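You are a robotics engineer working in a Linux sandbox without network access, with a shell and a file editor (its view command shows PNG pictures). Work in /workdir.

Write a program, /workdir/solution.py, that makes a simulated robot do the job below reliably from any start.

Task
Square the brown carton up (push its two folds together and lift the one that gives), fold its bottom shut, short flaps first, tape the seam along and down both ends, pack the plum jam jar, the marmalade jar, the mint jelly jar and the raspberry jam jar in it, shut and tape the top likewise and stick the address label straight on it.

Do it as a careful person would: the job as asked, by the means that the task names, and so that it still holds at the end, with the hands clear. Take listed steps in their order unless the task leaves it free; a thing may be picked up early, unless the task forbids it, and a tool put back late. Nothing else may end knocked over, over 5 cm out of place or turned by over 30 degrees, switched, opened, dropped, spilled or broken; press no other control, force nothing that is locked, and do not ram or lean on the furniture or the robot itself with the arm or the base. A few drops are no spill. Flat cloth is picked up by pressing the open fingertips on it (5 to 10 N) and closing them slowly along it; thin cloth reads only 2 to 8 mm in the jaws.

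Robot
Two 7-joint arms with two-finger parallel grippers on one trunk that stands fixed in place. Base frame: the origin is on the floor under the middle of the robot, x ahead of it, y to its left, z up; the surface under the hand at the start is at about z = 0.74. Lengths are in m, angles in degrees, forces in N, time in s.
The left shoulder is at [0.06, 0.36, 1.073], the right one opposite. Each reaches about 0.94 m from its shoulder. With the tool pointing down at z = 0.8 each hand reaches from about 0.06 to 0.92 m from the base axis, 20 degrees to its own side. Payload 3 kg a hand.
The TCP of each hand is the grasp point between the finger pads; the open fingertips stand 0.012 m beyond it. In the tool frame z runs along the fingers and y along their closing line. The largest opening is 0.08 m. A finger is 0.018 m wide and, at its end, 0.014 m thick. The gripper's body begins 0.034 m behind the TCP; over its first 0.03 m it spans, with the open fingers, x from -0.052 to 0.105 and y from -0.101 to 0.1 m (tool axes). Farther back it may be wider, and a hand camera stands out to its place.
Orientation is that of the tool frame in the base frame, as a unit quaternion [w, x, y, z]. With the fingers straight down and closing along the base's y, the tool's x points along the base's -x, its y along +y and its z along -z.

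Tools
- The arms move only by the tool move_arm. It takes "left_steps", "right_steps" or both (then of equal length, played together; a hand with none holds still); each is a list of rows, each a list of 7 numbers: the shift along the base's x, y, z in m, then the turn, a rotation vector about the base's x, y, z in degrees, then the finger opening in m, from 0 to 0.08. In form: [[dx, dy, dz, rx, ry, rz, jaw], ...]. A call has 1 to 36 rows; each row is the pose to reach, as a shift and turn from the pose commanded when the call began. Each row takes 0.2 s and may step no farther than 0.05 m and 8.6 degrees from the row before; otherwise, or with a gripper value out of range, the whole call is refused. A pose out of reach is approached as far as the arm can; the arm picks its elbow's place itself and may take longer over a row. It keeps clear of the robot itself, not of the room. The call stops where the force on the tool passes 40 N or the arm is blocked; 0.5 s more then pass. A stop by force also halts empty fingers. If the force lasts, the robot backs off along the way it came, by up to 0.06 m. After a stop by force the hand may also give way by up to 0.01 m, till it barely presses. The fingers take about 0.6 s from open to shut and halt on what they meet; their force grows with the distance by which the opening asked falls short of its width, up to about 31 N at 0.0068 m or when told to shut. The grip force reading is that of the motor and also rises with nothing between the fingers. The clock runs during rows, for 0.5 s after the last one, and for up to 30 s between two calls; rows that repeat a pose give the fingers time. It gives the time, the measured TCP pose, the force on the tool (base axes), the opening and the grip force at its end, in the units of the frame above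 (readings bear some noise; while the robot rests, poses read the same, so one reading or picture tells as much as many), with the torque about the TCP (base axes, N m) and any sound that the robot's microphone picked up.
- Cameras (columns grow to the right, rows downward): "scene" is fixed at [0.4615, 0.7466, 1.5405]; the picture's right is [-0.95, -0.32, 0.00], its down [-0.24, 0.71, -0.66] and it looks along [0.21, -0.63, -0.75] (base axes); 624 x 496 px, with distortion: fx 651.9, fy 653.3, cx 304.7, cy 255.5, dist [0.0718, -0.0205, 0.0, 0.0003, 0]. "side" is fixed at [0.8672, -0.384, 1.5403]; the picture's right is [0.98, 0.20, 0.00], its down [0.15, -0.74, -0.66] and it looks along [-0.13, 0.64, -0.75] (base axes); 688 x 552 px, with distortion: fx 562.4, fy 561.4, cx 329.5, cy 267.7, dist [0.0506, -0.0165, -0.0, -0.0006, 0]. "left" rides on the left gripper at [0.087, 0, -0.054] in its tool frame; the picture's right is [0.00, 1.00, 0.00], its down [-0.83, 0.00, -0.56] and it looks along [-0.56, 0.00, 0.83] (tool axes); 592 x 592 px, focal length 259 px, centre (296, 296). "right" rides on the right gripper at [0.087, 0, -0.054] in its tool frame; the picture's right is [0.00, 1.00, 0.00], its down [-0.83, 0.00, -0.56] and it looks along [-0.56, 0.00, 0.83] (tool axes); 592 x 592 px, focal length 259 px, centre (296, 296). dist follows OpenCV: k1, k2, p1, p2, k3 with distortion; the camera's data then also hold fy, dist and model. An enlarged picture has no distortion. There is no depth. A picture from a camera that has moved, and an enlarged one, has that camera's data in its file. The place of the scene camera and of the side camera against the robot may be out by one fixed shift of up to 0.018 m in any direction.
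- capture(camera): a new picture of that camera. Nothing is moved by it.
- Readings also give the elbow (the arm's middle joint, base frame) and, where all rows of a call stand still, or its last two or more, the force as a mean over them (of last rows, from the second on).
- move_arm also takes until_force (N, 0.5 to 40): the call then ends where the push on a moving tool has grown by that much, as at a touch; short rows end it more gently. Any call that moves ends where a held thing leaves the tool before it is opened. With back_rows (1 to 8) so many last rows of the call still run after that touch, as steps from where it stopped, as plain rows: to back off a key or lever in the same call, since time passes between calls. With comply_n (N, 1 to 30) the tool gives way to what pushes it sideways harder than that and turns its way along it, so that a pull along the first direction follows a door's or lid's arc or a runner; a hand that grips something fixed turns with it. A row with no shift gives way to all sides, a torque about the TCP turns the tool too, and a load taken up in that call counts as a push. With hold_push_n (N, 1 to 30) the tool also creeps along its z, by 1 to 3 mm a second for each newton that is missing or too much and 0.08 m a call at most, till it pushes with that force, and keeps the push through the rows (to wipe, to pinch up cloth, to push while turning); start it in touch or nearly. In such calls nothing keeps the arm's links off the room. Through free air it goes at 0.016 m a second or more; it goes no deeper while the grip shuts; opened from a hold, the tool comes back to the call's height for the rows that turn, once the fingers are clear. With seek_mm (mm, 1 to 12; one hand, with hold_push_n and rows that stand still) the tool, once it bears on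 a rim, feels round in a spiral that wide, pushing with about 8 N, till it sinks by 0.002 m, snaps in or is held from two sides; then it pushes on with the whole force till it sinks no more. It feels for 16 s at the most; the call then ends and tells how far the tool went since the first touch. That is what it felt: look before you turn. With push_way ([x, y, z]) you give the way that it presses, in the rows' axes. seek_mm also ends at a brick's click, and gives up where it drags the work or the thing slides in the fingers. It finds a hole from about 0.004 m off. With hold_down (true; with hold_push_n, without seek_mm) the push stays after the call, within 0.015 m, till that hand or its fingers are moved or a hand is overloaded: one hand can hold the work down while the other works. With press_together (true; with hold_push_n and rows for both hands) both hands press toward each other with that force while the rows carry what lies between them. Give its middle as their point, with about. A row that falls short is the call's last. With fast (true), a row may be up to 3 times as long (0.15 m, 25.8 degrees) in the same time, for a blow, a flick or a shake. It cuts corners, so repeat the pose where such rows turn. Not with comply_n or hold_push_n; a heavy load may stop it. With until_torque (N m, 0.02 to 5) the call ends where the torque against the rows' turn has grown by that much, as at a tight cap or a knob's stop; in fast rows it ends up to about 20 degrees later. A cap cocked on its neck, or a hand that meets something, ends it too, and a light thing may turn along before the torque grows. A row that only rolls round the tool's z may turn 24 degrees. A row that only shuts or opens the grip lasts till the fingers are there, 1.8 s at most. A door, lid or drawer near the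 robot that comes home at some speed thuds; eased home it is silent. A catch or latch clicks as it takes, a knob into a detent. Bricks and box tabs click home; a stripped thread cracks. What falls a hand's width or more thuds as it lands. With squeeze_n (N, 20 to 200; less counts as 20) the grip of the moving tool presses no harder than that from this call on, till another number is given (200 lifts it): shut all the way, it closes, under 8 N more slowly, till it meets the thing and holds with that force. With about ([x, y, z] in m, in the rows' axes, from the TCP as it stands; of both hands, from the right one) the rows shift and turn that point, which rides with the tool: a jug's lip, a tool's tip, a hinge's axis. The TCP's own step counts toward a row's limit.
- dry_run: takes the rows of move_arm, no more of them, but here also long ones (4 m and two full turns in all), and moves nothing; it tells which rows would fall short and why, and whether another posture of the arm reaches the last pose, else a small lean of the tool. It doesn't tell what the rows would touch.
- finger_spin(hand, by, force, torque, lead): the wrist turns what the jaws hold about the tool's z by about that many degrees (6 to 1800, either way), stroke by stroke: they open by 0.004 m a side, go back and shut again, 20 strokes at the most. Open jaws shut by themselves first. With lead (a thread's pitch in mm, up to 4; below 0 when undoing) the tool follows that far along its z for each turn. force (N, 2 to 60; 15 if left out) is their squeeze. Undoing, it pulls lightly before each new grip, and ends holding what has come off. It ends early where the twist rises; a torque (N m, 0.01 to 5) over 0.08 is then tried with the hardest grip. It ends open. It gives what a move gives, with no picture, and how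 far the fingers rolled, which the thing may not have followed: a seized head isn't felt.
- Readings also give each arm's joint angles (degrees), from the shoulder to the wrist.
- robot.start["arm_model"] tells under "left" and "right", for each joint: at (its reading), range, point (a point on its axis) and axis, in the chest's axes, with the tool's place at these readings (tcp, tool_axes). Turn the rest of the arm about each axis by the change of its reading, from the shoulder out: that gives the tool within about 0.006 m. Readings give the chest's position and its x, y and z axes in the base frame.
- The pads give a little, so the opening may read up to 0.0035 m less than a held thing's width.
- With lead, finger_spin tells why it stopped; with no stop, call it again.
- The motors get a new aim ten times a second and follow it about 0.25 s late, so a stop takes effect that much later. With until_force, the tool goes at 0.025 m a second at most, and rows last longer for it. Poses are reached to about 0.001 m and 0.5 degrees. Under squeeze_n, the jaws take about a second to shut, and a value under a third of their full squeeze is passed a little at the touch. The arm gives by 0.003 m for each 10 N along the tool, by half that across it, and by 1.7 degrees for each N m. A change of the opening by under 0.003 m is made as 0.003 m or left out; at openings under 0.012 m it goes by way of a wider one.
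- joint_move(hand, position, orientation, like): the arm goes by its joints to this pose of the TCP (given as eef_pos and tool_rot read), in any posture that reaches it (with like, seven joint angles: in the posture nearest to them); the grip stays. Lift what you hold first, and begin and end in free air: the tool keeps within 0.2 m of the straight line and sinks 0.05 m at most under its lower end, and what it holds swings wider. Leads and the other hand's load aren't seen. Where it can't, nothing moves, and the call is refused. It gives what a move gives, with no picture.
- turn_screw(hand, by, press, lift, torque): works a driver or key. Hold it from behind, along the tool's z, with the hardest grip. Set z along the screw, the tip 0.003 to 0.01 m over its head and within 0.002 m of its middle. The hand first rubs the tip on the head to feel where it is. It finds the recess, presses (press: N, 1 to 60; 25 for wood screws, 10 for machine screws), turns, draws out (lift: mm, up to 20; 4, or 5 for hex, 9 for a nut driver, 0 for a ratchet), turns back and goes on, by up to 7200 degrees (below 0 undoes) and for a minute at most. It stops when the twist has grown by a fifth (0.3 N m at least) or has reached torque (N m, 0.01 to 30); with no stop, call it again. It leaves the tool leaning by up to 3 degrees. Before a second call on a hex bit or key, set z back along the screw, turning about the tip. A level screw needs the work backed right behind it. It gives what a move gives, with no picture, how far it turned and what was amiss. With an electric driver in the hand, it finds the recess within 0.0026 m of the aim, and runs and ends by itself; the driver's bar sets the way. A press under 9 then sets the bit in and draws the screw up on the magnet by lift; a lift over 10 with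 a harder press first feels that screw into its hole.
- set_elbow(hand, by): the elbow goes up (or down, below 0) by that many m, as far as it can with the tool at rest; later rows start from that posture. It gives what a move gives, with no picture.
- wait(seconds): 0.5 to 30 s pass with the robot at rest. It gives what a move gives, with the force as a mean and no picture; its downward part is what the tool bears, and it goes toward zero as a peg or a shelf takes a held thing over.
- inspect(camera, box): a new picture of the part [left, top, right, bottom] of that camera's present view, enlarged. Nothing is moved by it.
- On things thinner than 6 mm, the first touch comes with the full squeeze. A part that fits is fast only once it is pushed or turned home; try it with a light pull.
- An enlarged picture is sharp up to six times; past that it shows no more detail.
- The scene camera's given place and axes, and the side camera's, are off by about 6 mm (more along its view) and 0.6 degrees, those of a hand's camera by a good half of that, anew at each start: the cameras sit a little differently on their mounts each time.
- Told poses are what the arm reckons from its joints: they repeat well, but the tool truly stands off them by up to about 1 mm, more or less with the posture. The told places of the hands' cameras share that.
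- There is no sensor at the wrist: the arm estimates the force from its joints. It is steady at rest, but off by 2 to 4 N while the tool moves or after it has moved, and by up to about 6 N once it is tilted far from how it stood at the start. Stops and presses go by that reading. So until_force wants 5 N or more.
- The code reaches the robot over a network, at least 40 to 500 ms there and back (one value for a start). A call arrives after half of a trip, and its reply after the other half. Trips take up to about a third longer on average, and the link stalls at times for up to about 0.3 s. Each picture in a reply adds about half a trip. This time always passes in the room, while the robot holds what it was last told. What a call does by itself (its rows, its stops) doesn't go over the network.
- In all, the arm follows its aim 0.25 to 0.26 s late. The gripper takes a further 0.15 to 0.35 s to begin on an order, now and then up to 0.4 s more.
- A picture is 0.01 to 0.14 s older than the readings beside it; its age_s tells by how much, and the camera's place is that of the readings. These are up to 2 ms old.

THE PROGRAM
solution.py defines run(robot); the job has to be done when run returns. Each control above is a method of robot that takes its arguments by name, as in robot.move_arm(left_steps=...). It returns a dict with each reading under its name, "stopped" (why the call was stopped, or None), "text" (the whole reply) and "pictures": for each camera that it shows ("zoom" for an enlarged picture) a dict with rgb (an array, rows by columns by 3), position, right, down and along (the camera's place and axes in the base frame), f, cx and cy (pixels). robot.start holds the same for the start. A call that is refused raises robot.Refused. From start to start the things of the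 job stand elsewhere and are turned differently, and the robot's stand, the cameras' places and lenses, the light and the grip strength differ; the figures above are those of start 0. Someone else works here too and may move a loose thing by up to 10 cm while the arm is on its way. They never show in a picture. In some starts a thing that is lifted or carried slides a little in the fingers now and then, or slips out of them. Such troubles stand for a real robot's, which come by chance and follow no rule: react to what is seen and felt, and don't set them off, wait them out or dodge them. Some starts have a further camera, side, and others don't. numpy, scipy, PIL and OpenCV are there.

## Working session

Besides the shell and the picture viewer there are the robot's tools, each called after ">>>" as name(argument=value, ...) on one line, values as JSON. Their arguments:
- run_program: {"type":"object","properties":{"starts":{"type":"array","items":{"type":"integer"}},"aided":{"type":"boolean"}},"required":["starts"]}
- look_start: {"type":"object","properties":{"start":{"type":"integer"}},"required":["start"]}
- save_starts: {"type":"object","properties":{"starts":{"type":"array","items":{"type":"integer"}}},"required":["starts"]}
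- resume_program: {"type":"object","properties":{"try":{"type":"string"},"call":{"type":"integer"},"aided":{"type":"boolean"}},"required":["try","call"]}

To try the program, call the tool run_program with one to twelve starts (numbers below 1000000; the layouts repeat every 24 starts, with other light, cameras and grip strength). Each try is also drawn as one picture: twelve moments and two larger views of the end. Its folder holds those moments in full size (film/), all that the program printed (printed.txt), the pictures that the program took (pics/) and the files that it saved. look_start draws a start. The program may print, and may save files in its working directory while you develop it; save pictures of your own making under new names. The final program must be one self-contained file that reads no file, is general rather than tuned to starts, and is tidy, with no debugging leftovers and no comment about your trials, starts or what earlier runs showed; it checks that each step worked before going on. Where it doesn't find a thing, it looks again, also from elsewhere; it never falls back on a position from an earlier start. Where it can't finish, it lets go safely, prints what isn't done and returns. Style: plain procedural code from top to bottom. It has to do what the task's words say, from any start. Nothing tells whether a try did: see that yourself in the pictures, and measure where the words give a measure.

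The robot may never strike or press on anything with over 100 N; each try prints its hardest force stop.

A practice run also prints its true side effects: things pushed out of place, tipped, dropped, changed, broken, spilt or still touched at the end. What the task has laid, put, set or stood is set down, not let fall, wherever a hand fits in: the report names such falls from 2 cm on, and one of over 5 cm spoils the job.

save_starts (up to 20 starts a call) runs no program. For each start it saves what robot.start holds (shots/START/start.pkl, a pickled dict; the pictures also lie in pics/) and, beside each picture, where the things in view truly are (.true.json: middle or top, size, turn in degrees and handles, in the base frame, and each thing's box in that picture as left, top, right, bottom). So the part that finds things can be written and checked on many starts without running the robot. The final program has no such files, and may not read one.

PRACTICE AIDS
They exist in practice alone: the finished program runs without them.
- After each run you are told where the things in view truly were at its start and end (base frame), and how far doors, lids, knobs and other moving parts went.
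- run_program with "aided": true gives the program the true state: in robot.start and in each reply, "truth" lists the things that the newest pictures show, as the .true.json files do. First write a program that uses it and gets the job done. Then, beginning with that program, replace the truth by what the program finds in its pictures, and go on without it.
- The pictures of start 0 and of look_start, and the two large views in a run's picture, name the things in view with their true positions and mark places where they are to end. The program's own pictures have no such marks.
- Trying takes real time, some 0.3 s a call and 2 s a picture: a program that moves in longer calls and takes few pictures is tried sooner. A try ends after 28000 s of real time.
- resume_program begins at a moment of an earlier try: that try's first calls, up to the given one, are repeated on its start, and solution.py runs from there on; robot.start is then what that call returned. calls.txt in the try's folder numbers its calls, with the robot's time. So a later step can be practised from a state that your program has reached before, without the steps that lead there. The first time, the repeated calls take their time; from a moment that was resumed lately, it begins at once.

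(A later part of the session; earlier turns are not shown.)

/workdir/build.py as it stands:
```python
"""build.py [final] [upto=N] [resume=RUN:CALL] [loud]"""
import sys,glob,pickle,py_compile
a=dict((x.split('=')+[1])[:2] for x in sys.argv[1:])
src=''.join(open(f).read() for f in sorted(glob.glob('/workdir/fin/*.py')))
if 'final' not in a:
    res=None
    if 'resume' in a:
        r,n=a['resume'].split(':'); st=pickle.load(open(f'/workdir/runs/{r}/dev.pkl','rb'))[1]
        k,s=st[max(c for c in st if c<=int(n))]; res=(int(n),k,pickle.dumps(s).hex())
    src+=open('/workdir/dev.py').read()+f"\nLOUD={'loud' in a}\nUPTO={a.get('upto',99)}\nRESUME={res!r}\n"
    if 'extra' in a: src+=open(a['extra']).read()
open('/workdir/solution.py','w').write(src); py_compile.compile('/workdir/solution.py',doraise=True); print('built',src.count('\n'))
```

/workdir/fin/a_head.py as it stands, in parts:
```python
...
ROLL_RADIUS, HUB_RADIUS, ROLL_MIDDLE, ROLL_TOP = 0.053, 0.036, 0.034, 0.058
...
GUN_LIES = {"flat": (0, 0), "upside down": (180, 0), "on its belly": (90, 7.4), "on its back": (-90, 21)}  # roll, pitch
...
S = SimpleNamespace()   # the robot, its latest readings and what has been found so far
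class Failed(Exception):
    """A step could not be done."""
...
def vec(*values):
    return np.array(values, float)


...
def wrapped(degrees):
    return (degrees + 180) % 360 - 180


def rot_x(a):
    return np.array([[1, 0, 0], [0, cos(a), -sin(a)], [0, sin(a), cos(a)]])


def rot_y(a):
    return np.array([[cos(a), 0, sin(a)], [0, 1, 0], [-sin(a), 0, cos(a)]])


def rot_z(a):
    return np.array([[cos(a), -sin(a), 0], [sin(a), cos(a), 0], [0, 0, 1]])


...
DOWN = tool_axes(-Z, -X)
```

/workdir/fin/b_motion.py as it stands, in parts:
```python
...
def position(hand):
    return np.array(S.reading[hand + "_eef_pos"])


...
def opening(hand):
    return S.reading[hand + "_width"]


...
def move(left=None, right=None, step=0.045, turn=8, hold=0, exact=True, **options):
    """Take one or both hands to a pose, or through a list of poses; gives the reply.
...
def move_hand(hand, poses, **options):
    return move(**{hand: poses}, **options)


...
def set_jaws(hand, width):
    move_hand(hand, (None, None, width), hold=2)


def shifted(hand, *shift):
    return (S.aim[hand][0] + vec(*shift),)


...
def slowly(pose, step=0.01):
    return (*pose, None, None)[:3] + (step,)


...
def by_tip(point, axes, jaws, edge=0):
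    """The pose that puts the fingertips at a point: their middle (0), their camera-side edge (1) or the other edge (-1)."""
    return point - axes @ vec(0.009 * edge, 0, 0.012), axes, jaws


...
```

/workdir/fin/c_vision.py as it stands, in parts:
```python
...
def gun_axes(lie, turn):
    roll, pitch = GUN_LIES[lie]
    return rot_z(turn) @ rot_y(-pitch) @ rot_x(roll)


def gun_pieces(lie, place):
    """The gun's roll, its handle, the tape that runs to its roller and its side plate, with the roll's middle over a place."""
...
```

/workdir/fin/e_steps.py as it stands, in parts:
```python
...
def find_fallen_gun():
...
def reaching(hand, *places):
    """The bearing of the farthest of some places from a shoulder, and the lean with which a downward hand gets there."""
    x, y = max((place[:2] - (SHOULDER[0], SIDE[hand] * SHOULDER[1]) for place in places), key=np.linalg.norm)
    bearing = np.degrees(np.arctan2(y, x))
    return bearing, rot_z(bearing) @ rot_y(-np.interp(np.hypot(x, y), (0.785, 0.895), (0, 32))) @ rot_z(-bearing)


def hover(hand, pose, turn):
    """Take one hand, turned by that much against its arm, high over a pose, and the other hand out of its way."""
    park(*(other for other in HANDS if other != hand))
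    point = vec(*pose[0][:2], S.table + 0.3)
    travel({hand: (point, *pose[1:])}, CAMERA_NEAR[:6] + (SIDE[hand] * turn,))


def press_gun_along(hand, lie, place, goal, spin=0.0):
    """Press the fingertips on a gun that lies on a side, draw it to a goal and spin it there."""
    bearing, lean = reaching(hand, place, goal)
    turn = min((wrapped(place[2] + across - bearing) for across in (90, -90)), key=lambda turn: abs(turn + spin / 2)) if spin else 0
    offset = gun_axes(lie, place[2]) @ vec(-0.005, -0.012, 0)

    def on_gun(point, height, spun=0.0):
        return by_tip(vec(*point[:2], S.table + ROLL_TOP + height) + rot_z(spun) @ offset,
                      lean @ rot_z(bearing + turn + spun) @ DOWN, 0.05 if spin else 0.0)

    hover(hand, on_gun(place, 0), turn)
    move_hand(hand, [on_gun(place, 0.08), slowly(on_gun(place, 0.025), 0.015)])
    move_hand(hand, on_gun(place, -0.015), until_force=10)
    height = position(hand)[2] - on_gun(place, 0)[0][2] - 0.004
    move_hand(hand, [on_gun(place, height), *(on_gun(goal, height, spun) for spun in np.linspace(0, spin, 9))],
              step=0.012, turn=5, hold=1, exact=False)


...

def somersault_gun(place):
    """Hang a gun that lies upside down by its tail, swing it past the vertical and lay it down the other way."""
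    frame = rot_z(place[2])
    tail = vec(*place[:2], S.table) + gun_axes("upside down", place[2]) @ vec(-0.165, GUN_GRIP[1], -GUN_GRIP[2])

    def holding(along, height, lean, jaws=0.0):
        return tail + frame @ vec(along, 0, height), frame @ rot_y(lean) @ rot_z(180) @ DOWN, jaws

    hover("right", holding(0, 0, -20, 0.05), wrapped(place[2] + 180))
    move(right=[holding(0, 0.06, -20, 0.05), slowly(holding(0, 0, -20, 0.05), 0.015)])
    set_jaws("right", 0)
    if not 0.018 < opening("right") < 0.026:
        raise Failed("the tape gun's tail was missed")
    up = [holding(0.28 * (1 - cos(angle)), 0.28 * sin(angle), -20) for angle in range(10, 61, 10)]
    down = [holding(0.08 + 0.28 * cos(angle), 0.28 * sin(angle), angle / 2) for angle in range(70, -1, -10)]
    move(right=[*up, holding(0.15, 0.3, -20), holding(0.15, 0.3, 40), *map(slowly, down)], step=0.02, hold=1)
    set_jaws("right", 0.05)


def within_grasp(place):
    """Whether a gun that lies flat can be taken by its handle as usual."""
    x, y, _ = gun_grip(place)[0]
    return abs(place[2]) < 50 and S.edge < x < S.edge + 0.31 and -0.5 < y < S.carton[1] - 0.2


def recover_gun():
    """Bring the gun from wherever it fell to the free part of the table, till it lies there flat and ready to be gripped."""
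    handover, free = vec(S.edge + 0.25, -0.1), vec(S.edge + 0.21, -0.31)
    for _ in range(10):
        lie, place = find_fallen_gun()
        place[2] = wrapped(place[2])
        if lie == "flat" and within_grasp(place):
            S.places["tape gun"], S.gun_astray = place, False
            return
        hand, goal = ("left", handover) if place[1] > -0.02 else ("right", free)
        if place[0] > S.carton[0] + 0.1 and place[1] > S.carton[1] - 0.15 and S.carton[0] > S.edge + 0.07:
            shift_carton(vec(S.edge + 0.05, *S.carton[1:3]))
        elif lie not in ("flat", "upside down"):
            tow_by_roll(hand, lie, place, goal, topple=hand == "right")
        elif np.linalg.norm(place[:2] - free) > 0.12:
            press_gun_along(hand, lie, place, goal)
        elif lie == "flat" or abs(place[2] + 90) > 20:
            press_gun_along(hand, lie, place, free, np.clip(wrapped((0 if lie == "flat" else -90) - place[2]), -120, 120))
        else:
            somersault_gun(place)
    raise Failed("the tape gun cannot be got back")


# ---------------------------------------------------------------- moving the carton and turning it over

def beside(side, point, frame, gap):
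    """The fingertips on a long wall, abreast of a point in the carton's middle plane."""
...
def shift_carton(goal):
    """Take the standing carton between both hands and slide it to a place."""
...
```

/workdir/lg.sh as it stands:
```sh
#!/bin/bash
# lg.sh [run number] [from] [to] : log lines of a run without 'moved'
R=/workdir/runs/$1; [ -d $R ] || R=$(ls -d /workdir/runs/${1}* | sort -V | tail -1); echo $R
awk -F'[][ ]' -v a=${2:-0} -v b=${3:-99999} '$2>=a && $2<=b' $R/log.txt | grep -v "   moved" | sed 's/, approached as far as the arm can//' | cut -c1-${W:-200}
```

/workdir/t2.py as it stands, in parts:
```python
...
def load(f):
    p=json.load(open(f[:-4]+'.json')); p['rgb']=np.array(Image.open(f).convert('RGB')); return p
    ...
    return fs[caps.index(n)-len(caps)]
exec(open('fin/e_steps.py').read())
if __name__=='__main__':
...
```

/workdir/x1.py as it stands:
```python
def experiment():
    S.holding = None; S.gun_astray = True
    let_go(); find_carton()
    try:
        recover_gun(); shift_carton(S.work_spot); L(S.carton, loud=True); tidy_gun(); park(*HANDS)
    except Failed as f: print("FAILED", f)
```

```bash
cd /workdir; W=170 ./lg.sh 092 153 400 | grep -E "tow_by|press_gun|somers|FIT|GUN|hover|put_gun" | cut -c1-150
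```

```text
[165 411s] FIT standing [0.589 0.051] [-5. 87. 83. 75. 54. 54.] 0.91 T[0.599 0.123 0.859] y175.0 t90 in[0.592, 0.051, 0.901] bbf=53 btf=1 bw=92 fbf=53
[174 421s] hover:1231 r[ 0.458 -0.46   1.1  ] F[ 0  1 -1] w0.0802
[175 429s] hover:1233 l[0.854 0.138 1.04 ] F[0 0 2] w0.0802
[176 433s] tow_by_roll:1266 l[0.855 0.138 0.834] F[-1  1  5] w0.0802
[177 436s] tow_by_roll:1267 l[0.854 0.138 0.837] F[-2  1  8] w0.0608 g24
[178 438s] tow_by_roll:1270 l[ 0.782 -0.098  0.837] F[1 2 7] w0.0608 g24
[179 443s] tow_by_roll:1271 l[ 0.782 -0.097  0.838] F[0 0 2] w0.0794
[189 460s] hover:1231 l[0.647 0.2   1.1  ] F[-1  0  2] w0.0794
[190 467s] hover:1231 l[0.457 0.46  1.1  ] F[-2  0  2] w0.0794
[191 471s] hover:1233 r[ 0.791 -0.1    1.041] F[0 1 0] w0.0802 q[ 43  67 -71  41  61  96 118]
[192 478s] hover:1233 r[ 0.791 -0.1    1.041] F[-1  1  0] w0.0802
[193 479s] tow_by_roll:1266 r[ 0.791 -0.1    0.833] F[0 1 0] w0.0802
[194 482s] tow_by_roll:1267 r[ 0.791 -0.1    0.833] F[0 0 0] w0.0540 g25
[195 484s] tow_by_roll:1270 r[ 0.743 -0.308  0.833] F[-1  2  1] w0.0540 g24
[196 489s] tow_by_roll:1271 r[ 0.743 -0.308  0.834] F[-1  0  0] w0.0802
[197 491s] tow_by_roll:1273 r[ 0.661 -0.272  0.842] F[0 2 0] w0.0802
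[208 511s] hover:1231 l[0.647 0.2   1.1  ] F[ 0 -1  2] w0.0794
[209 518s] hover:1231 l[0.457 0.461 1.1  ] F[ 0 -1  2] w0.0794
[210 521s] hover:1233 r[ 0.673 -0.269  1.041] F[0 1 1] w0.0802 q[ 68  33 -71 103  34  69 119]
[211 528s] hover:1233 r[ 0.674 -0.268  1.041] F[0 1 1] w0.0802
[212 529s] tow_by_roll:1266 r[ 0.674 -0.269  0.834] F[-2  3  2] w0.0802
[213 532s] tow_by_roll:1267 r[ 0.674 -0.269  0.834] F[-1  2  2] w0.0543 g26
[214 534s] tow_by_roll:1270 r[ 0.745 -0.306  0.834] F[-1  2 -1] w0.0543 g25
[215 538s] tow_by_roll:1271 r[ 0.745 -0.307  0.834] F[0 2 1] w0.0802
[216 540s] tow_by_roll:1273 r[ 0.678 -0.246  0.843] F[0 0 0] w0.0802
[227 562s] hover:1231 l[0.647 0.2   1.099] F[-1 -2  2] w0.0794
[228 569s] hover:1231 l[0.458 0.461 1.1  ] F[-2 -1  2] w0.0794
[229 573s] hover:1233 r[ 0.691 -0.248  1.041] F[0 2 0] w0.0802
[230 576s] tow_by_roll:1266 r[ 0.691 -0.247  0.834] F[0 2 2] w0.0802
[231 579s] tow_by_roll:1267 r[ 0.691 -0.247  0.834] F[-1  1  1] w0.0543 g25
[232 581s] tow_by_roll:1270 r[ 0.745 -0.305  0.834] F[-1  2 -1] w0.0540 g24
[233 584s] tow_by_roll:1271 r[ 0.745 -0.305  0.835] F[0 2 0] w0.0802
[234 586s] tow_by_roll:1273 r[ 0.699 -0.229  0.843] F[1 1 1] w0.0802
[244 603s] hover:1231 l[0.647 0.2   1.1  ] F[-1 -1  4] w0.0794
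[245 611s] hover:1231 l[0.458 0.46  1.1  ] F[-2  0  0] w0.0794
[246 615s] hover:1233 r[ 0.718 -0.245  1.04 ] F[-1  1  1] w0.0802
[247 618s] tow_by_roll:1266 r[ 0.719 -0.244  0.834] F[-1  2  0] w0.0802
[248 621s] tow_by_roll:1267 r[ 0.719 -0.245  0.834] F[-1  3  1] w0.0543 g25
[249 623s] tow_by_roll:1270 r[ 0.746 -0.305  0.834] F[-1  3 -1] w0.0543 g25
[250 626s] tow_by_roll:1271 r[ 0.747 -0.305  0.835] F[0 2 0] w0.0802
[251 629s] tow_by_roll:1273 r[ 0.725 -0.218  0.843] F[0 0 0] w0.0802
[261 645s] hover:1231 l[0.647 0.2   1.101] F[-2 -1  3] w0.0794
[262 652s] hover:1231 l[0.457 0.46  1.1  ] F[0 0 2] w0.0794
[263 656s] hover:1233 r[ 0.737 -0.234  1.04 ] F[-1  3  0] w0.0802
[264 659s] tow_by_roll:1266 r[ 0.738 -0.234  0.834] F[0 3 2] w0.0802
[265 662s] tow_by_roll:1267 r[ 0.738 -0.234  0.834] F[0 0 2] w0.0543 g25
[266 665s] tow_by_roll:1270 r[ 0.748 -0.305  0.834] F[-1  4 -2] w0.0543 g25
[267 669s] tow_by_roll:1271 r[ 0.748 -0.305  0.835] F[0 2 1] w0.0802
[268 671s] tow_by_roll:1273 r[ 0.756 -0.215  0.843] F[-1  0  0] w0.0802
[278 688s] hover:1231 l[0.647 0.201 1.101] F[0 0 3] w0.0794
[279 695s] hover:1231 l[0.457 0.46  1.1  ] F[-1 -1  3] w0.0794
[280 698s] hover:1233 r[ 0.762 -0.235  1.04 ] F[0 3 2] w0.0802 q[ 6 45  4 54  5 94 30]
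[281 703s] hover:1233 r[ 0.761 -0.236  1.041] F[0 2 0] w0.0802
[282 704s] tow_by_roll:1266 r[ 0.761 -0.235  0.835] F[0 2 2] w0.0802
[283 707s] tow_by_roll:1267 r[ 0.761 -0.236  0.834] F[-1  2  2] w0.0540 g25
[284 710s] tow_by_roll:1270 r[ 0.75  -0.305  0.835] F[ 0  3 -1] w0.0540 g25
[285 713s] tow_by_roll:1271 r[ 0.75  -0.305  0.835] F[0 3 1] w0.0802
[286 715s] tow_by_roll:1273 r[ 0.782 -0.221  0.843] F[-2  1  1] w0.0802
[296 733s] hover:1231 l[0.648 0.2   1.101] F[ 0 -1  3] w0.0794
[297 740s] hover:1231 l[0.458 0.46  1.1  ] F[-2 -1  2] w0.0794
[298 743s] hover:1233 r[ 0.783 -0.241  1.041] F[0 3 0] w0.0802
[299 747s] tow_by_roll:1266 r[ 0.783 -0.241  0.835] F[0 2 1] w0.0802
[300 750s] tow_by_roll:1267 r[ 0.783 -0.24   0.835] F[-2  1  1] w0.0540 g25
[301 752s] tow_by_roll:1270 r[ 0.751 -0.307  0.834] F[0 3 1] w0.0540 g25
[302 754s] tow_by_roll:1271 r[ 0.751 -0.307  0.836] F[-1  4  0] w0.0802
[303 756s] tow_by_roll:1273 r[ 0.806 -0.236  0.844] F[-2  1 -1] w0.0802
[314 776s] hover:1231 l[0.649 0.199 1.101] F[-2  0  2] w0.0794
[315 783s] hover:1231 l[0.458 0.459 1.101] F[-2  1  1] w0.0794
[316 787s] hover:1233 r[ 0.808 -0.248  1.04 ] F[-1  2  1] w0.0802
[317 790s] tow_by_roll:1266 r[ 0.808 -0.247  0.834] F[0 3 1] w0.0802
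[318 793s] tow_by_roll:1267 r[ 0.808 -0.247  0.835] F[0 2 1] w0.0540 g25
[319 795s] tow_by_roll:1270 r[ 0.752 -0.308  0.835] F[ 0  4 -2] w0.0540 g25
[320 798s] tow_by_roll:1271 r[ 0.752 -0.308  0.835] F[-1  2  1] w0.0802
[321 801s] tow_by_roll:1273 r[ 0.827 -0.259  0.843] F[-1  1 -1] w0.0802
```

```bash
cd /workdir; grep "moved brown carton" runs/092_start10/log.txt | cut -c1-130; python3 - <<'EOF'
import json,glob,collections
seen=collections.defaultdict(set)
for f in glob.glob('/workdir/shots/*/pics/*.true.json'):
    t=json.load(open(f)); t=t if isinstance(t,list) else t.get('things',t)
    for x in t:
        c=x.get('centre')
        if c and c[1]<-0.1 and 'carton' not in x['name'] and 'gun' not in x['name']: seen[x['name']].add((round(c[0],2),round(c[1],2),tuple(np for np in x['size']),x.get('yaw')))
for k,v in seen.items(): print(k,sorted(v)[:4])
EOF
```

```text
[157 394s]    moved brown carton [0.652, 0.123, 0.859] 175.0 -> [0.6, 0.123, 0.86] 175.0 90
[178 438s]    moved brown carton [0.599, 0.123, 0.859] 175.0 -> [0.573, 0.034, 0.859] 165.0 90
```

```bash
cd /workdir && python3 - <<'EOF'
p='fin/e_steps.py'; s=open(p).read()
a=s.index('def press_gun_along'); b=s.index('def somersault_gun')
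s=s[:a]+'''def press_gun_along(hand, lie, place, way, spin=0.0):
    """Press the fingertips on a gun that lies on a side, draw it along a way and spin it at the end."""
    bearing, lean = reaching(hand, place, *way)
    turns = [wrapped(place[2] + across - bearing) for across in (90, -90)] if spin else [0]
    turn = min(turns, key=lambda turn: abs(turn + spin / 2))
    offset = gun_axes(lie, place[2]) @ vec(-0.005, -0.012, 0)

    def on_gun(point, height, spun=0.0):
        return by_tip(vec(*point[:2], S.table + ROLL_TOP + height) + rot_z(spun) @ offset,
                      lean @ rot_z(bearing + turn + spun) @ DOWN, 0.05 if spin else 0.0)

    hover(hand, on_gun(place, 0), turn)
    move_hand(hand, [on_gun(place, 0.08), slowly(on_gun(place, 0.025), 0.015)])
    move_hand(hand, on_gun(place, -0.015), until_force=10)
    height = position(hand)[2] - on_gun(place, 0)[0][2] - 0.004
    move_hand(hand, [on_gun(point, height) for point in (place, *way)]
              + [on_gun(way[-1], height, spun) for spun in np.linspace(0, spin, 4)], step=0.012, turn=5, hold=1, exact=False)


def tow_by_roll(hand, lie, place, way):
    """Grip a gun that stands on an edge by its roll and draw it along a way; gives the hand's heading."""
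    bearing, lean = reaching(hand, place, *way)
    reverse = abs(wrapped(place[2] - bearing)) > 145     # then the camera goes over the roller and has to be raised
    turn = wrapped(place[2] + 180 * reverse - bearing)
    axes = lean @ rot_z(bearing + turn) @ rot_y(15 * reverse) @ DOWN
    top = gun_pieces(lie, place)[0, :, 2].max()

    def on_roll(point, depth, jaws):
        return vec(*point[:2], top - depth) - 0.005 * gun_axes(lie, place[2])[:, 2], axes, jaws

    hover(hand, on_roll(place, 0, 0.08), turn)
    move_hand(hand, [on_roll(place, -0.06, 0.08), slowly(on_roll(place, 0.012, 0.08))])
    set_jaws(hand, 0)
    if opening(hand) < 0.04:
        raise Failed("the tape gun's roll was missed")
    move_hand(hand, [on_roll(point, 0.011, 0) for point in way], step=0.012, hold=1, exact=False)
    return bearing + turn


def topple_gun(lie, place, goal):
    """Turn a gun that stands on an edge square to the robot, and roll it over toward its side plate."""
    heading = tow_by_roll("right", lie, place, [goal])
    point, axes, _ = S.aim["right"]
    side = np.sign(-gun_axes(lie, place[2] - heading)[1, 2])
    pivot = vec(point[0], point[1] + side * 0.02, S.table)
    turned = [(point, rot_z(-share * heading) @ axes) for share in (0.33, 0.67, 1)]
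    rolled = [(pivot + rot_x(-side * angle) @ (point - pivot), rot_x(-side * angle) @ turned[-1][1]) for angle in range(10, 51, 10)]
    move(right=turned + rolled, step=0.012, turn=6, hold=1)
    set_jaws("right", 0.08)
    move(right=shifted("right", 0, side * 0.05, 0.02), step=0.008)


'''+s[b:]
a=s.index('def recover_gun'); b=s.index('# ---------------------------------------------------------------- moving the carton and turning')
s=s[:a]+'''def recover_gun():
    """Bring the gun from wherever it fell to the free part of the table, till it lies there flat and ready to be gripped."""
    lane, free = S.edge + 0.295, vec(S.edge + 0.21, -0.3)
    for _ in range(10):
        lie, place = find_fallen_gun()
        place[2] = wrapped(place[2])
        on_edge, behind = GUN_LIES[lie][1] > 0, place[0] > S.carton[0] + 0.1 and place[1] > S.carton[1] - 0.17
        if lie == "flat" and within_grasp(place):
            S.places["tape gun"], S.gun_astray = place, False
            return
        if behind and S.carton[0] > S.edge + 0.075:
            shift_carton(vec(S.edge + 0.055, *S.carton[1:3]))
        elif np.linalg.norm(place[:2] - free) > 0.13:
            hand, way = ("left", [vec(lane, -0.015)]) if place[1] > 0.02 else ("right", [vec(lane, -0.14)] * behind + [free])
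            (tow_by_roll if on_edge else press_gun_along)(hand, lie, place, way)
            set_jaws(hand, 0.08 * on_edge)
        elif on_edge:
            topple_gun(lie, place, free)
        elif lie == "flat" or abs(place[2] + 90) > 20:
            press_gun_along("right", lie, place, [free], np.clip(wrapped((0 if lie == "flat" else -90) - place[2]), -120, 120))
        else:
            somersault_gun(place)
    raise Failed("the tape gun cannot be got back")


'''+s[b:]
s=s.replace("[vec(lane, -0.14)] * behind + [free]","[vec(lane, -0.14), free] if behind else [free]")
open(p,'w').write(s)
EOF
python3 build.py resume=092_start10:165 extra=x1.py
```

```text
built 1808
```

>>> resume_program(try="092_start10", call=165, aided=true)

```text
start 10: the program crashed; ended at 429 s after 14 calls; force stops 0; side effects: none; picture: runs/093_start10/film.png
truly, at the start (base frame, m): brown carton middle [0.659, 0.077, 0.742], turned -56.0 degrees; plum jam jar middle [0.609, 0.312, 0.773], turned -84.0 degrees; brown carton inside top [0.624, 0.054, 0.813], turned -56.0 degrees; marmalade jar middle [0.601, 0.403, 0.773], turned -83.0 degrees; mint jelly jar middle [0.688, 0.307, 0.773], turned -77.0 degrees; raspberry jam jar middle [0.713, 0.408, 0.773], turned -69.0 degrees; address label middle [0.824, 0.33, 0.815], turned -58.0 degrees; brown carton left bottom flap middle [0.576, 0.057, 0.748], turned to 0.0 degrees (shut 90.0, open 0.0); brown carton front bottom flap middle [0.59, 0.03, 0.742], turned to 0.0 degrees (shut 90.0, open 0.0); brown carton back bottom flap middle [0.669, -0.085, 0.751], turned to 0.0 degrees (shut 90.0, open 0.0); pressing block middle [0.28, 0.64, 0.758], turned 0.0 degrees; brown carton left wall middle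 [0.642, 0.102, 0.748], turned to 2.0 degrees (shut 90.0, open 0.0)
truly, at the end (base frame, m): brown carton middle [0.198, 0.287, 0.002], turned -12.0 degrees; plum jam jar middle [0.609, 0.312, 0.773], turned -84.0 degrees; marmalade jar middle [0.601, 0.403, 0.773], turned -83.0 degrees; mint jelly jar middle [0.688, 0.307, 0.773], turned -77.0 degrees; raspberry jam jar middle [0.713, 0.408, 0.773], turned -69.0 degrees; address label middle [0.824, 0.33, 0.815], turned -58.0 degrees
truly, parts that move: brown carton left bottom flap turns from 90 (shut) to 0 (open) degrees: 0 at the start, 0 to 90 on the way, 88.7 at the end; brown carton front bottom flap turns from 90 (shut) to 0 (open) degrees: 0 at the start, 0 to 90.3 on the way, 56.9 at the end; brown carton back bottom flap turns from 90 (shut) to 0 (open) degrees: 0 at the start, 0 to 90.3 on the way, 55.9 at the end; brown carton left wall turns from 90 (shut) to 0 (open) degrees: 2 at the start, 2 to 87.4 on the way, 87.4 at the end; brown carton right bottom flap turns from 90 (shut) to 0 (open) degrees: 90 at the start, 88.7 to 90 on the way, 88.7 at the end; brown carton right wall turns from 90 (shut) to 0 (open) degrees: 87.3 at the start, 87.3 to 87.4 on the way, 87.4 at the end; brown carton back wall turns from 90 (shut) to 0 (open) degrees: 92.7 at the start, 92.6 to 92.7 on the way, 92.6 at the end; brown carton right top flap turns from 90 (shut) to 0 (open) degrees: -0 at the start, -0 to -0 on the way, -0 at the end
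[179 428s] END
Traceback (most recent call last):
  File "solution.py", line 1791, in run
    try: experiment() if "experiment" in globals() else work(steps)
         ~~~~~~~~~~^^
  File "solution.py", line 1805, in experiment
    let_go(); find_carton()
              ~~~~~~~~~~~^^
  File "solution.py", line 676, in find_carton
    raise Failed("the carton does not look as it should")
<run_path>.Failed: the carton does not look as it should
```

```bash
cd /workdir; W=170 ./lg.sh 093 153 400 | grep -E "topple|press_gun|somers|FIT|GUN|put_gun" | cut -c1-130;  grep "moved brown carton" runs/093_start10/log.txt | cut -c1-130
```

```text
[171 418s] FIT standing [0.513 0.041] [ 80.  -0. 178. 175. 179. 179.] 0.15 T[0.198 0.261 0.025] y-2.0 t13 in[0.213, 0.22, 0.097] 
[175 423s] FIT standing [0.458 0.05 ] [ 74.  -2. 177. 175. 180. 179.] 0.15 T[0.197 0.263 0.024] y-3.0 t12 in[0.21, 0.223, 0.095] 
[179 428s] FIT standing [0.372 0.057] [ 80.   2. 178. 170. 179. 179.] 0.03 T[0.198 0.287 0.002] y-12.0 t1 
[167 414s]    moved brown carton [0.244, 0.183, 0.112] 15.0 -> [0.211, 0.219, 0.056] 14.0 35
[168 415s]    moved brown carton [0.211, 0.219, 0.056] 14.0 -> [0.203, 0.247, 0.028] 4.0 15
[169 417s]    moved brown carton [0.203, 0.247, 0.028] 4.0 -> [0.198, 0.261, 0.025] -2.0 13
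[177 426s]    moved brown carton [0.195, 0.267, 0.021] -5.0 -> [0.198, 0.287, 0.002] -12.0 1
```

```bash
cd /workdir; ls; wc -l fin/*.py; cat build.py; cat x1.py
```

```text
__pycache__
build.py
cols.pkl
dev.py
fin
kin.py
last.sh
layouts.pkl
legs.py
lg.sh
mk.sh
mont.py
p1.py
pics
reg.py
regc.py
rep.py
runs
shots
solution.py
src
start0
summ.sh
t1.py
t10.py
t11.py
t2.py
t3.py
t4.py
t5.py
t6.py
t7.py
t8.py
t9.py
tools.py
v
vt.py
x1.py
x2.py
   95 fin/a_head.py
  164 fin/b_motion.py
  264 fin/c_vision.py
  180 fin/d_find.py
  928 fin/e_steps.py
   79 fin/f_run.py
 1710 total
"""build.py [final] [upto=N] [resume=RUN:CALL] [loud]"""
import sys,glob,pickle,py_compile
a=dict((x.split('=')+[1])[:2] for x in sys.argv[1:])
src=''.join(open(f).read() for f in sorted(glob.glob('/workdir/fin/*.py')))
if 'final' not in a:
    res=None
    if 'resume' in a:
        r,n=a['resume'].split(':'); st=pickle.load(open(f'/workdir/runs/{r}/dev.pkl','rb'))[1]
        k,s=st[max(c for c in st if c<=int(n))]; res=(int(n),k,pickle.dumps(s).hex())
    src+=open('/workdir/dev.py').read()+f"\nLOUD={'loud' in a}\nUPTO={a.get('upto',99)}\nRESUME={res!r}\n"
    if 'extra' in a: src+=open(a['extra']).read()
open('/workdir/solution.py','w').write(src); py_compile.compile('/workdir/solution.py',doraise=True); print('built',src.count('\n'))
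def experiment():
    S.holding = None; S.gun_astray = True
    let_go(); find_carton()
    try:
        recover_gun(); shift_carton(S.work_spot); L(S.carton, loud=True); tidy_gun(); park(*HANDS)
    except Failed as f: print("FAILED", f)
```

```bash
cd /workdir; cat fin/a_head.py fin/b_motion.py fin/f_run.py
```

```text
"""Square up, shut, tape, pack and label the brown carton with two arms and their hand cameras."""
from types import SimpleNamespace

import cv2
import numpy as np
from scipy.spatial.transform import Rotation

HANDS = ("left", "right")
SIDE = {"left": 1, "right": -1}
SHOULDER = (0.06, 0.36)
JARS = ("plum jam jar", "marmalade jar", "mint jelly jar", "raspberry jam jar")

# Sizes of the things, in m.
LONG, SHORT, CARD = 0.200, 0.140, 0.003     # the carton's inner length and width, the card's thickness
WALL, FLAP = 0.096, 0.071                   # the walls' height, the flaps' length
INSET, FLAP_GAP = 0.0035, 0.003             # set-back of the short flaps' creases and of all flaps' sides
CARTON_FLOOR = 0.0075                       # the height of the shut bottom's inner face
FLAT_ANGLE = 2.7                            # degrees between the walls of the flat carton
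JAR_RADIUS, JAR_HEIGHT, LID_SPOT = 0.026, 0.067, 0.021
LABEL_LENGTH, LABEL_WIDTH, FEEDER_HEIGHT = 0.100, 0.060, 0.075

# The tape gun as it lies, from the middle of its roll: x toward the roller, z from the table.
ROLL_RADIUS, HUB_RADIUS, ROLL_MIDDLE, ROLL_TOP = 0.053, 0.036, 0.034, 0.058
HANDLE_ENDS, HANDLE_SIDES, HANDLE_TOP = (-0.186, -0.062), (-0.0375, -0.017), 0.045
GUN_GRIP, ROLLER = (-0.0725, -0.027, 0.029), (0.107, -0.061, 0.029)
GUN_PLATE = np.array([(-0.075, 0.015), (0.032, 0.015), (0.111, -0.057), (0.106, -0.064), (-0.073, -0.043)])
GUN_LIES = {"flat": (0, 0), "upside down": (180, 0), "on its belly": (90, 7.4), "on its back": (-90, 21)}  # roll, pitch
GUN_TILT = -18      # the hand's lean on the handle at which the tail bears on the camera, so that the gun cannot droop

# Colours under white light: the ranges of log(R/G), of log(B/G) and of log brightness against the picture's, and a tolerance.
ANY = (-9, 9)
COLOURS = {
    "card": ((0.19, 0.19), (-0.33, -0.33), ANY, 0.105),
    "table": ((-0.14, -0.14), (-0.23, -0.23), ANY, 0.105),
    "gold": ((0.10, 0.16), (-0.52, -0.44), ANY, 0.17),
    "red": ((0.95, 1.05), (-0.12, -0.12), ANY, 0.27),
    "roll": ((0.35, 0.38), (-0.75, -0.58), ANY, 0.16),
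    "paper": ((0.0, 0.0), (-0.04, -0.04), (0.1, 9), 0.105),
    "feeder": ((-0.04, -0.04), (0.06, 0.06), (-9, -0.45), 0.15),
    "plum jam jar": ((0.53, 0.66), (0.23, 0.36), ANY, 0.22),
    "marmalade jar": ((0.61, 0.69), (-1.3, -0.78), ANY, 0.18),
    "mint jelly jar": ((-0.52, -0.47), (-0.82, -0.74), ANY, 0.24),
    "raspberry jam jar": ((1.05, 1.28), (0.04, 0.15), ANY, 0.25),
}

S = SimpleNamespace()   # the robot, its latest readings and what has been found so far


class Failed(Exception):
    """A step could not be done."""


# ---------------------------------------------------------------- geometry

def vec(*values):
    return np.array(values, float)


def unit(v):
    return v / np.linalg.norm(v)


def sin(degrees):
    return np.sin(np.radians(degrees))


def cos(degrees):
    return np.cos(np.radians(degrees))


def wrapped(degrees):
    return (degrees + 180) % 360 - 180


def rot_x(a):
    return np.array([[1, 0, 0], [0, cos(a), -sin(a)], [0, sin(a), cos(a)]])


def rot_y(a):
    return np.array([[cos(a), 0, sin(a)], [0, 1, 0], [-sin(a), 0, cos(a)]])


def rot_z(a):
    return np.array([[cos(a), -sin(a), 0], [sin(a), cos(a), 0], [0, 0, 1]])


def tool_axes(fingers, camera):
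    """The tool's orientation from the way its fingers point and the side its camera is on."""
    return np.column_stack([camera, np.cross(fingers, camera), fingers])


X, Y, Z = np.eye(3)
DOWN = tool_axes(-Z, -X)


# ---------------------------------------------------------------- moving the arms
# A pose is (position, orientation, opening); a part that is None or left out stays as it is.
# A fourth part gives the length of the steps by which it is approached.

# Arm postures, as joint angles, for a hand that points down with its camera toward the robot, outward or away.
CAMERA_NEAR = (5, 0, 5, 118, 0, 62, 10)
CAMERA_OUT = (5, 10, 8, 105, 15, 62, -85)
CAMERA_FAR = (20, 25, 10, 100, 0, 50, -140)


def position(hand):
    return np.array(S.reading[hand + "_eef_pos"])


def orientation(hand):
    return Rotation.from_quat(np.roll(S.reading[hand + "_tool_rot"], -1)).as_matrix()


def opening(hand):
    return S.reading[hand + "_width"]


def reset_aim(hand):
    """The arm drops its commanded pose for the measured one after a stop; keep in step with it."""
    S.aim[hand] = (position(hand), orientation(hand), S.aim[hand][2])


def turn_between(a, b):
    return Rotation.from_matrix(b @ a.T).as_rotvec(degrees=True)


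def rows_through(targets, step, turn):
    """Per hand, the poses in small steps along straight lines through its targets; the hands keep in time."""
    rows = {hand: [S.aim[hand]] for hand in targets}
    for k in range(max(map(len, targets.values()))):
        legs = {}
        for hand, poses in targets.items():
            old, new = rows[hand][-1], (*poses[min(k, len(poses) - 1)], None, None, None)
            point, axes, jaws, pace = (was if wanted is None else wanted for was, wanted in zip((*old, step), new))
            legs[hand] = (old, point - old[0], turn_between(old[1], axes), jaws, pace)
        count = int(np.ceil(max(max(np.linalg.norm(shift) / pace, np.linalg.norm(spin) / turn, 1) - 1e-9
                                for _, shift, spin, _, pace in legs.values())))
        for hand, (old, shift, spin, jaws, _) in legs.items():
            for share in np.arange(1, count + 1) / count:
                spun = Rotation.from_rotvec(share * spin, degrees=True).as_matrix()
                rows[hand].append((old[0] + share * shift, spun @ old[1], jaws))
    return {hand: poses[1:] for hand, poses in rows.items()}


def move(left=None, right=None, step=0.045, turn=8, hold=0, exact=True, **options):
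    """Take one or both hands to a pose, or through a list of poses; gives the reply.

    step and turn: the most per row. hold: rows to stand still at the end. exact: falling short is a failure.
    """
    targets = {hand: poses if isinstance(poses, list) else [poses]
               for hand, poses in zip(HANDS, (left, right)) if poses is not None}
    rows = {hand: poses + poses[-1:] * hold for hand, poses in rows_through(targets, step, turn).items()}
    while any(rows.values()):
        steps = {hand + "_steps": [[*map(float, p - S.aim[hand][0]), *map(float, turn_between(S.aim[hand][1], r)), float(j)]
                                   for p, r, j in poses[:36]] for hand, poses in rows.items()}
        S.reading = S.robot.move_arm(**steps, **options)
        for hand, poses in rows.items():
            S.aim[hand], rows[hand] = poses[:36][-1], poses[36:]
        if S.reading["stopped"]:
            for hand in HANDS:
                reset_aim(hand)
            if "until_force" in options and "as was asked" in S.reading["stopped"]:
                break
            if "left the tool" in S.reading["stopped"]:
                S.holding = None
            raise Failed(S.reading["stopped"])
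        for hand in rows:
            if hand + " hand out of reach" in S.reading["text"]:
                short = np.linalg.norm(position(hand) - S.aim[hand][0])
                reset_aim(hand)
                if exact and short > 0.015:
                    raise Failed(f"the {hand} hand cannot reach its pose")
    return S.reading


def move_hand(hand, poses, **options):
    return move(**{hand: poses}, **options)


def move_both(poses_of, **options):
    """poses_of(side) gives the poses of the left (1) and of the right (-1) hand."""
    return move(poses_of(1), poses_of(-1), **options)


def set_jaws(hand, width):
    move_hand(hand, (None, None, width), hold=2)


def shifted(hand, *shift):
    return (S.aim[hand][0] + vec(*shift),)


def above(pose, height):
    return (pose[0] + height * Z, *pose[1:])


def slowly(pose, step=0.01):
    return (*pose, None, None)[:3] + (step,)


def wait(seconds):
    S.reading = S.robot.wait(seconds=seconds)


def swing(hand, pose, posture):
    """Go through free air to a pose by the joints, ending near the given posture."""
    quaternion = np.roll(Rotation.from_matrix(pose[1]).as_quat(), 1)
    try:
        S.reading = S.robot.joint_move(hand=hand, position=pose[0].tolist(), orientation=quaternion.tolist(),
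                                       like=list(posture))
    except S.robot.Refused as refusal:
        raise Failed(f"the {hand} arm cannot change its posture: {refusal}") from None
    reset_aim(hand)
    if S.reading["stopped"]:
        raise Failed(S.reading["stopped"])


def travel(poses, posture):
    """Take hands that are in free air to their poses: straight if they are near the posture, else by the joints."""
    for hand, pose in poses.items():
        off = np.abs(np.array(S.reading[hand + "_joint angles"]) - posture)
        if off[:6].max() > 45 or off[6] > 130:
            swing(hand, pose, posture)
    move(**poses, hold=1, exact=False)


def withdraw(*hands):
    """Lift hands straight up, then out to their own side, clear above everything on the table."""
    lifted, aside = {}, {}
    for hand in hands:
        x, y, z = S.aim[hand][0]
        top = max(z, S.table + 0.36)
        lifted[hand] = (vec(x, y, min(top, z + 0.14)),)
        aside[hand] = (vec(min(x, S.edge + 0.11), SIDE[hand] * max(SIDE[hand] * y, 0.2), top),)
    for poses in (lifted, aside):
        if any(np.linalg.norm(poses[hand][0] - S.aim[hand][0]) > 0.02 for hand in hands):
            move(**poses, exact=False)


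def park(*hands):
    withdraw(*hands)
    travel({hand: (vec(S.edge - 0.08, SIDE[hand] * 0.46, S.table + 0.36), DOWN, 0.08) for hand in hands}, CAMERA_NEAR)


def by_tip(point, axes, jaws, edge=0):
    """The pose that puts the fingertips at a point: their middle (0), their camera-side edge (1) or the other edge (-1)."""
    return point - axes @ vec(0.009 * edge, 0, 0.012), axes, jaws


def sideways(side, lean):
    """Pointing down, the camera to the left (1) or right (-1), leaning that way by some degrees."""
    return rot_x(-side * lean) @ rot_z(-side * 90) @ DOWN


def endways(end, lean):
    """Pointing down, the camera away from the robot (1) or toward it (-1), leaning that way by some degrees."""
    return rot_y(end * lean) @ rot_z(90 + 90 * end) @ DOWN


# ---------------------------------------------------------------- the job

ATTEMPTS = 6


def prepare():
    survey()
    slide_carton()
    feel_table()
    calibrate()


def let_go():
    """Put down whatever is held, free the fingers and take the hands away."""
    if S.holding == "tape gun":
        lay_gun_aside()
    elif S.holding in JARS:
        put_jar_back()
    S.holding = None
    move(*((None, None, min(max(opening(hand) + 0.01, 0.03), 0.08)) for hand in HANDS), hold=2)
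    backs = {hand: -orientation(hand)[:, 2] for hand in HANDS}
    move(*((position(hand) + 0.04 * (Z if back[2] > 0.7 else back),) for hand, back in backs.items()), step=0.015, exact=False)
    withdraw(*HANDS)


STEPS = (
    ("finding the things", prepare),
    ("squaring the carton up", square_up),
    ("folding the bottom shut", shut_flaps),
    ("taping the bottom", tape_seam),
    ("turning the carton over", turn_over),
    ("packing the jars", pack),
    ("folding the top shut", shut_flaps),
    ("taping the top", tape_seam),
    ("sticking the label on", stick_label),
)


def begin(robot):
    S.robot, S.reading, S.holding = robot, robot.start, None
    S.aim = {hand: (position(hand), orientation(hand), min(opening(hand), 0.08)) for hand in HANDS}
    S.tint = {hand: white_balance(robot.start["pictures"][hand]) for hand in HANDS}
    S.mount = {hand: np.zeros(6) for hand in HANDS}
    S.table, S.edge = 0.74, 0.54    # first guesses; both are measured
    S.attitude, S.other_end = "lying", 0
    S.strips, S.gun_home, S.gun_slide, S.gun_astray = 0, None, 0.0, False
    S.packed = []


def succeeds(name, step):
    """Do a step; after a mishap let go, look at the carton again and take the step up from how things then are."""
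    for attempt in range(ATTEMPTS):
        try:
            if attempt:
                let_go()
                if step is not prepare:
                    find_carton()
            step()
            return True
        except Failed as failure:
            print(f"Trouble while {name}: {failure}.")
    return False


def work(steps):
    for number, (name, step) in enumerate(steps):
        if not succeeds(name, step):
            print("Not done:", ", ".join(left for left, _ in steps[number:]))
            break
    try:
        let_go()
        park(*HANDS)
    except Failed as failure:
        print(f"Trouble while taking the hands away: {failure}.")


def run(robot):
    begin(robot)
    work(STEPS)
```

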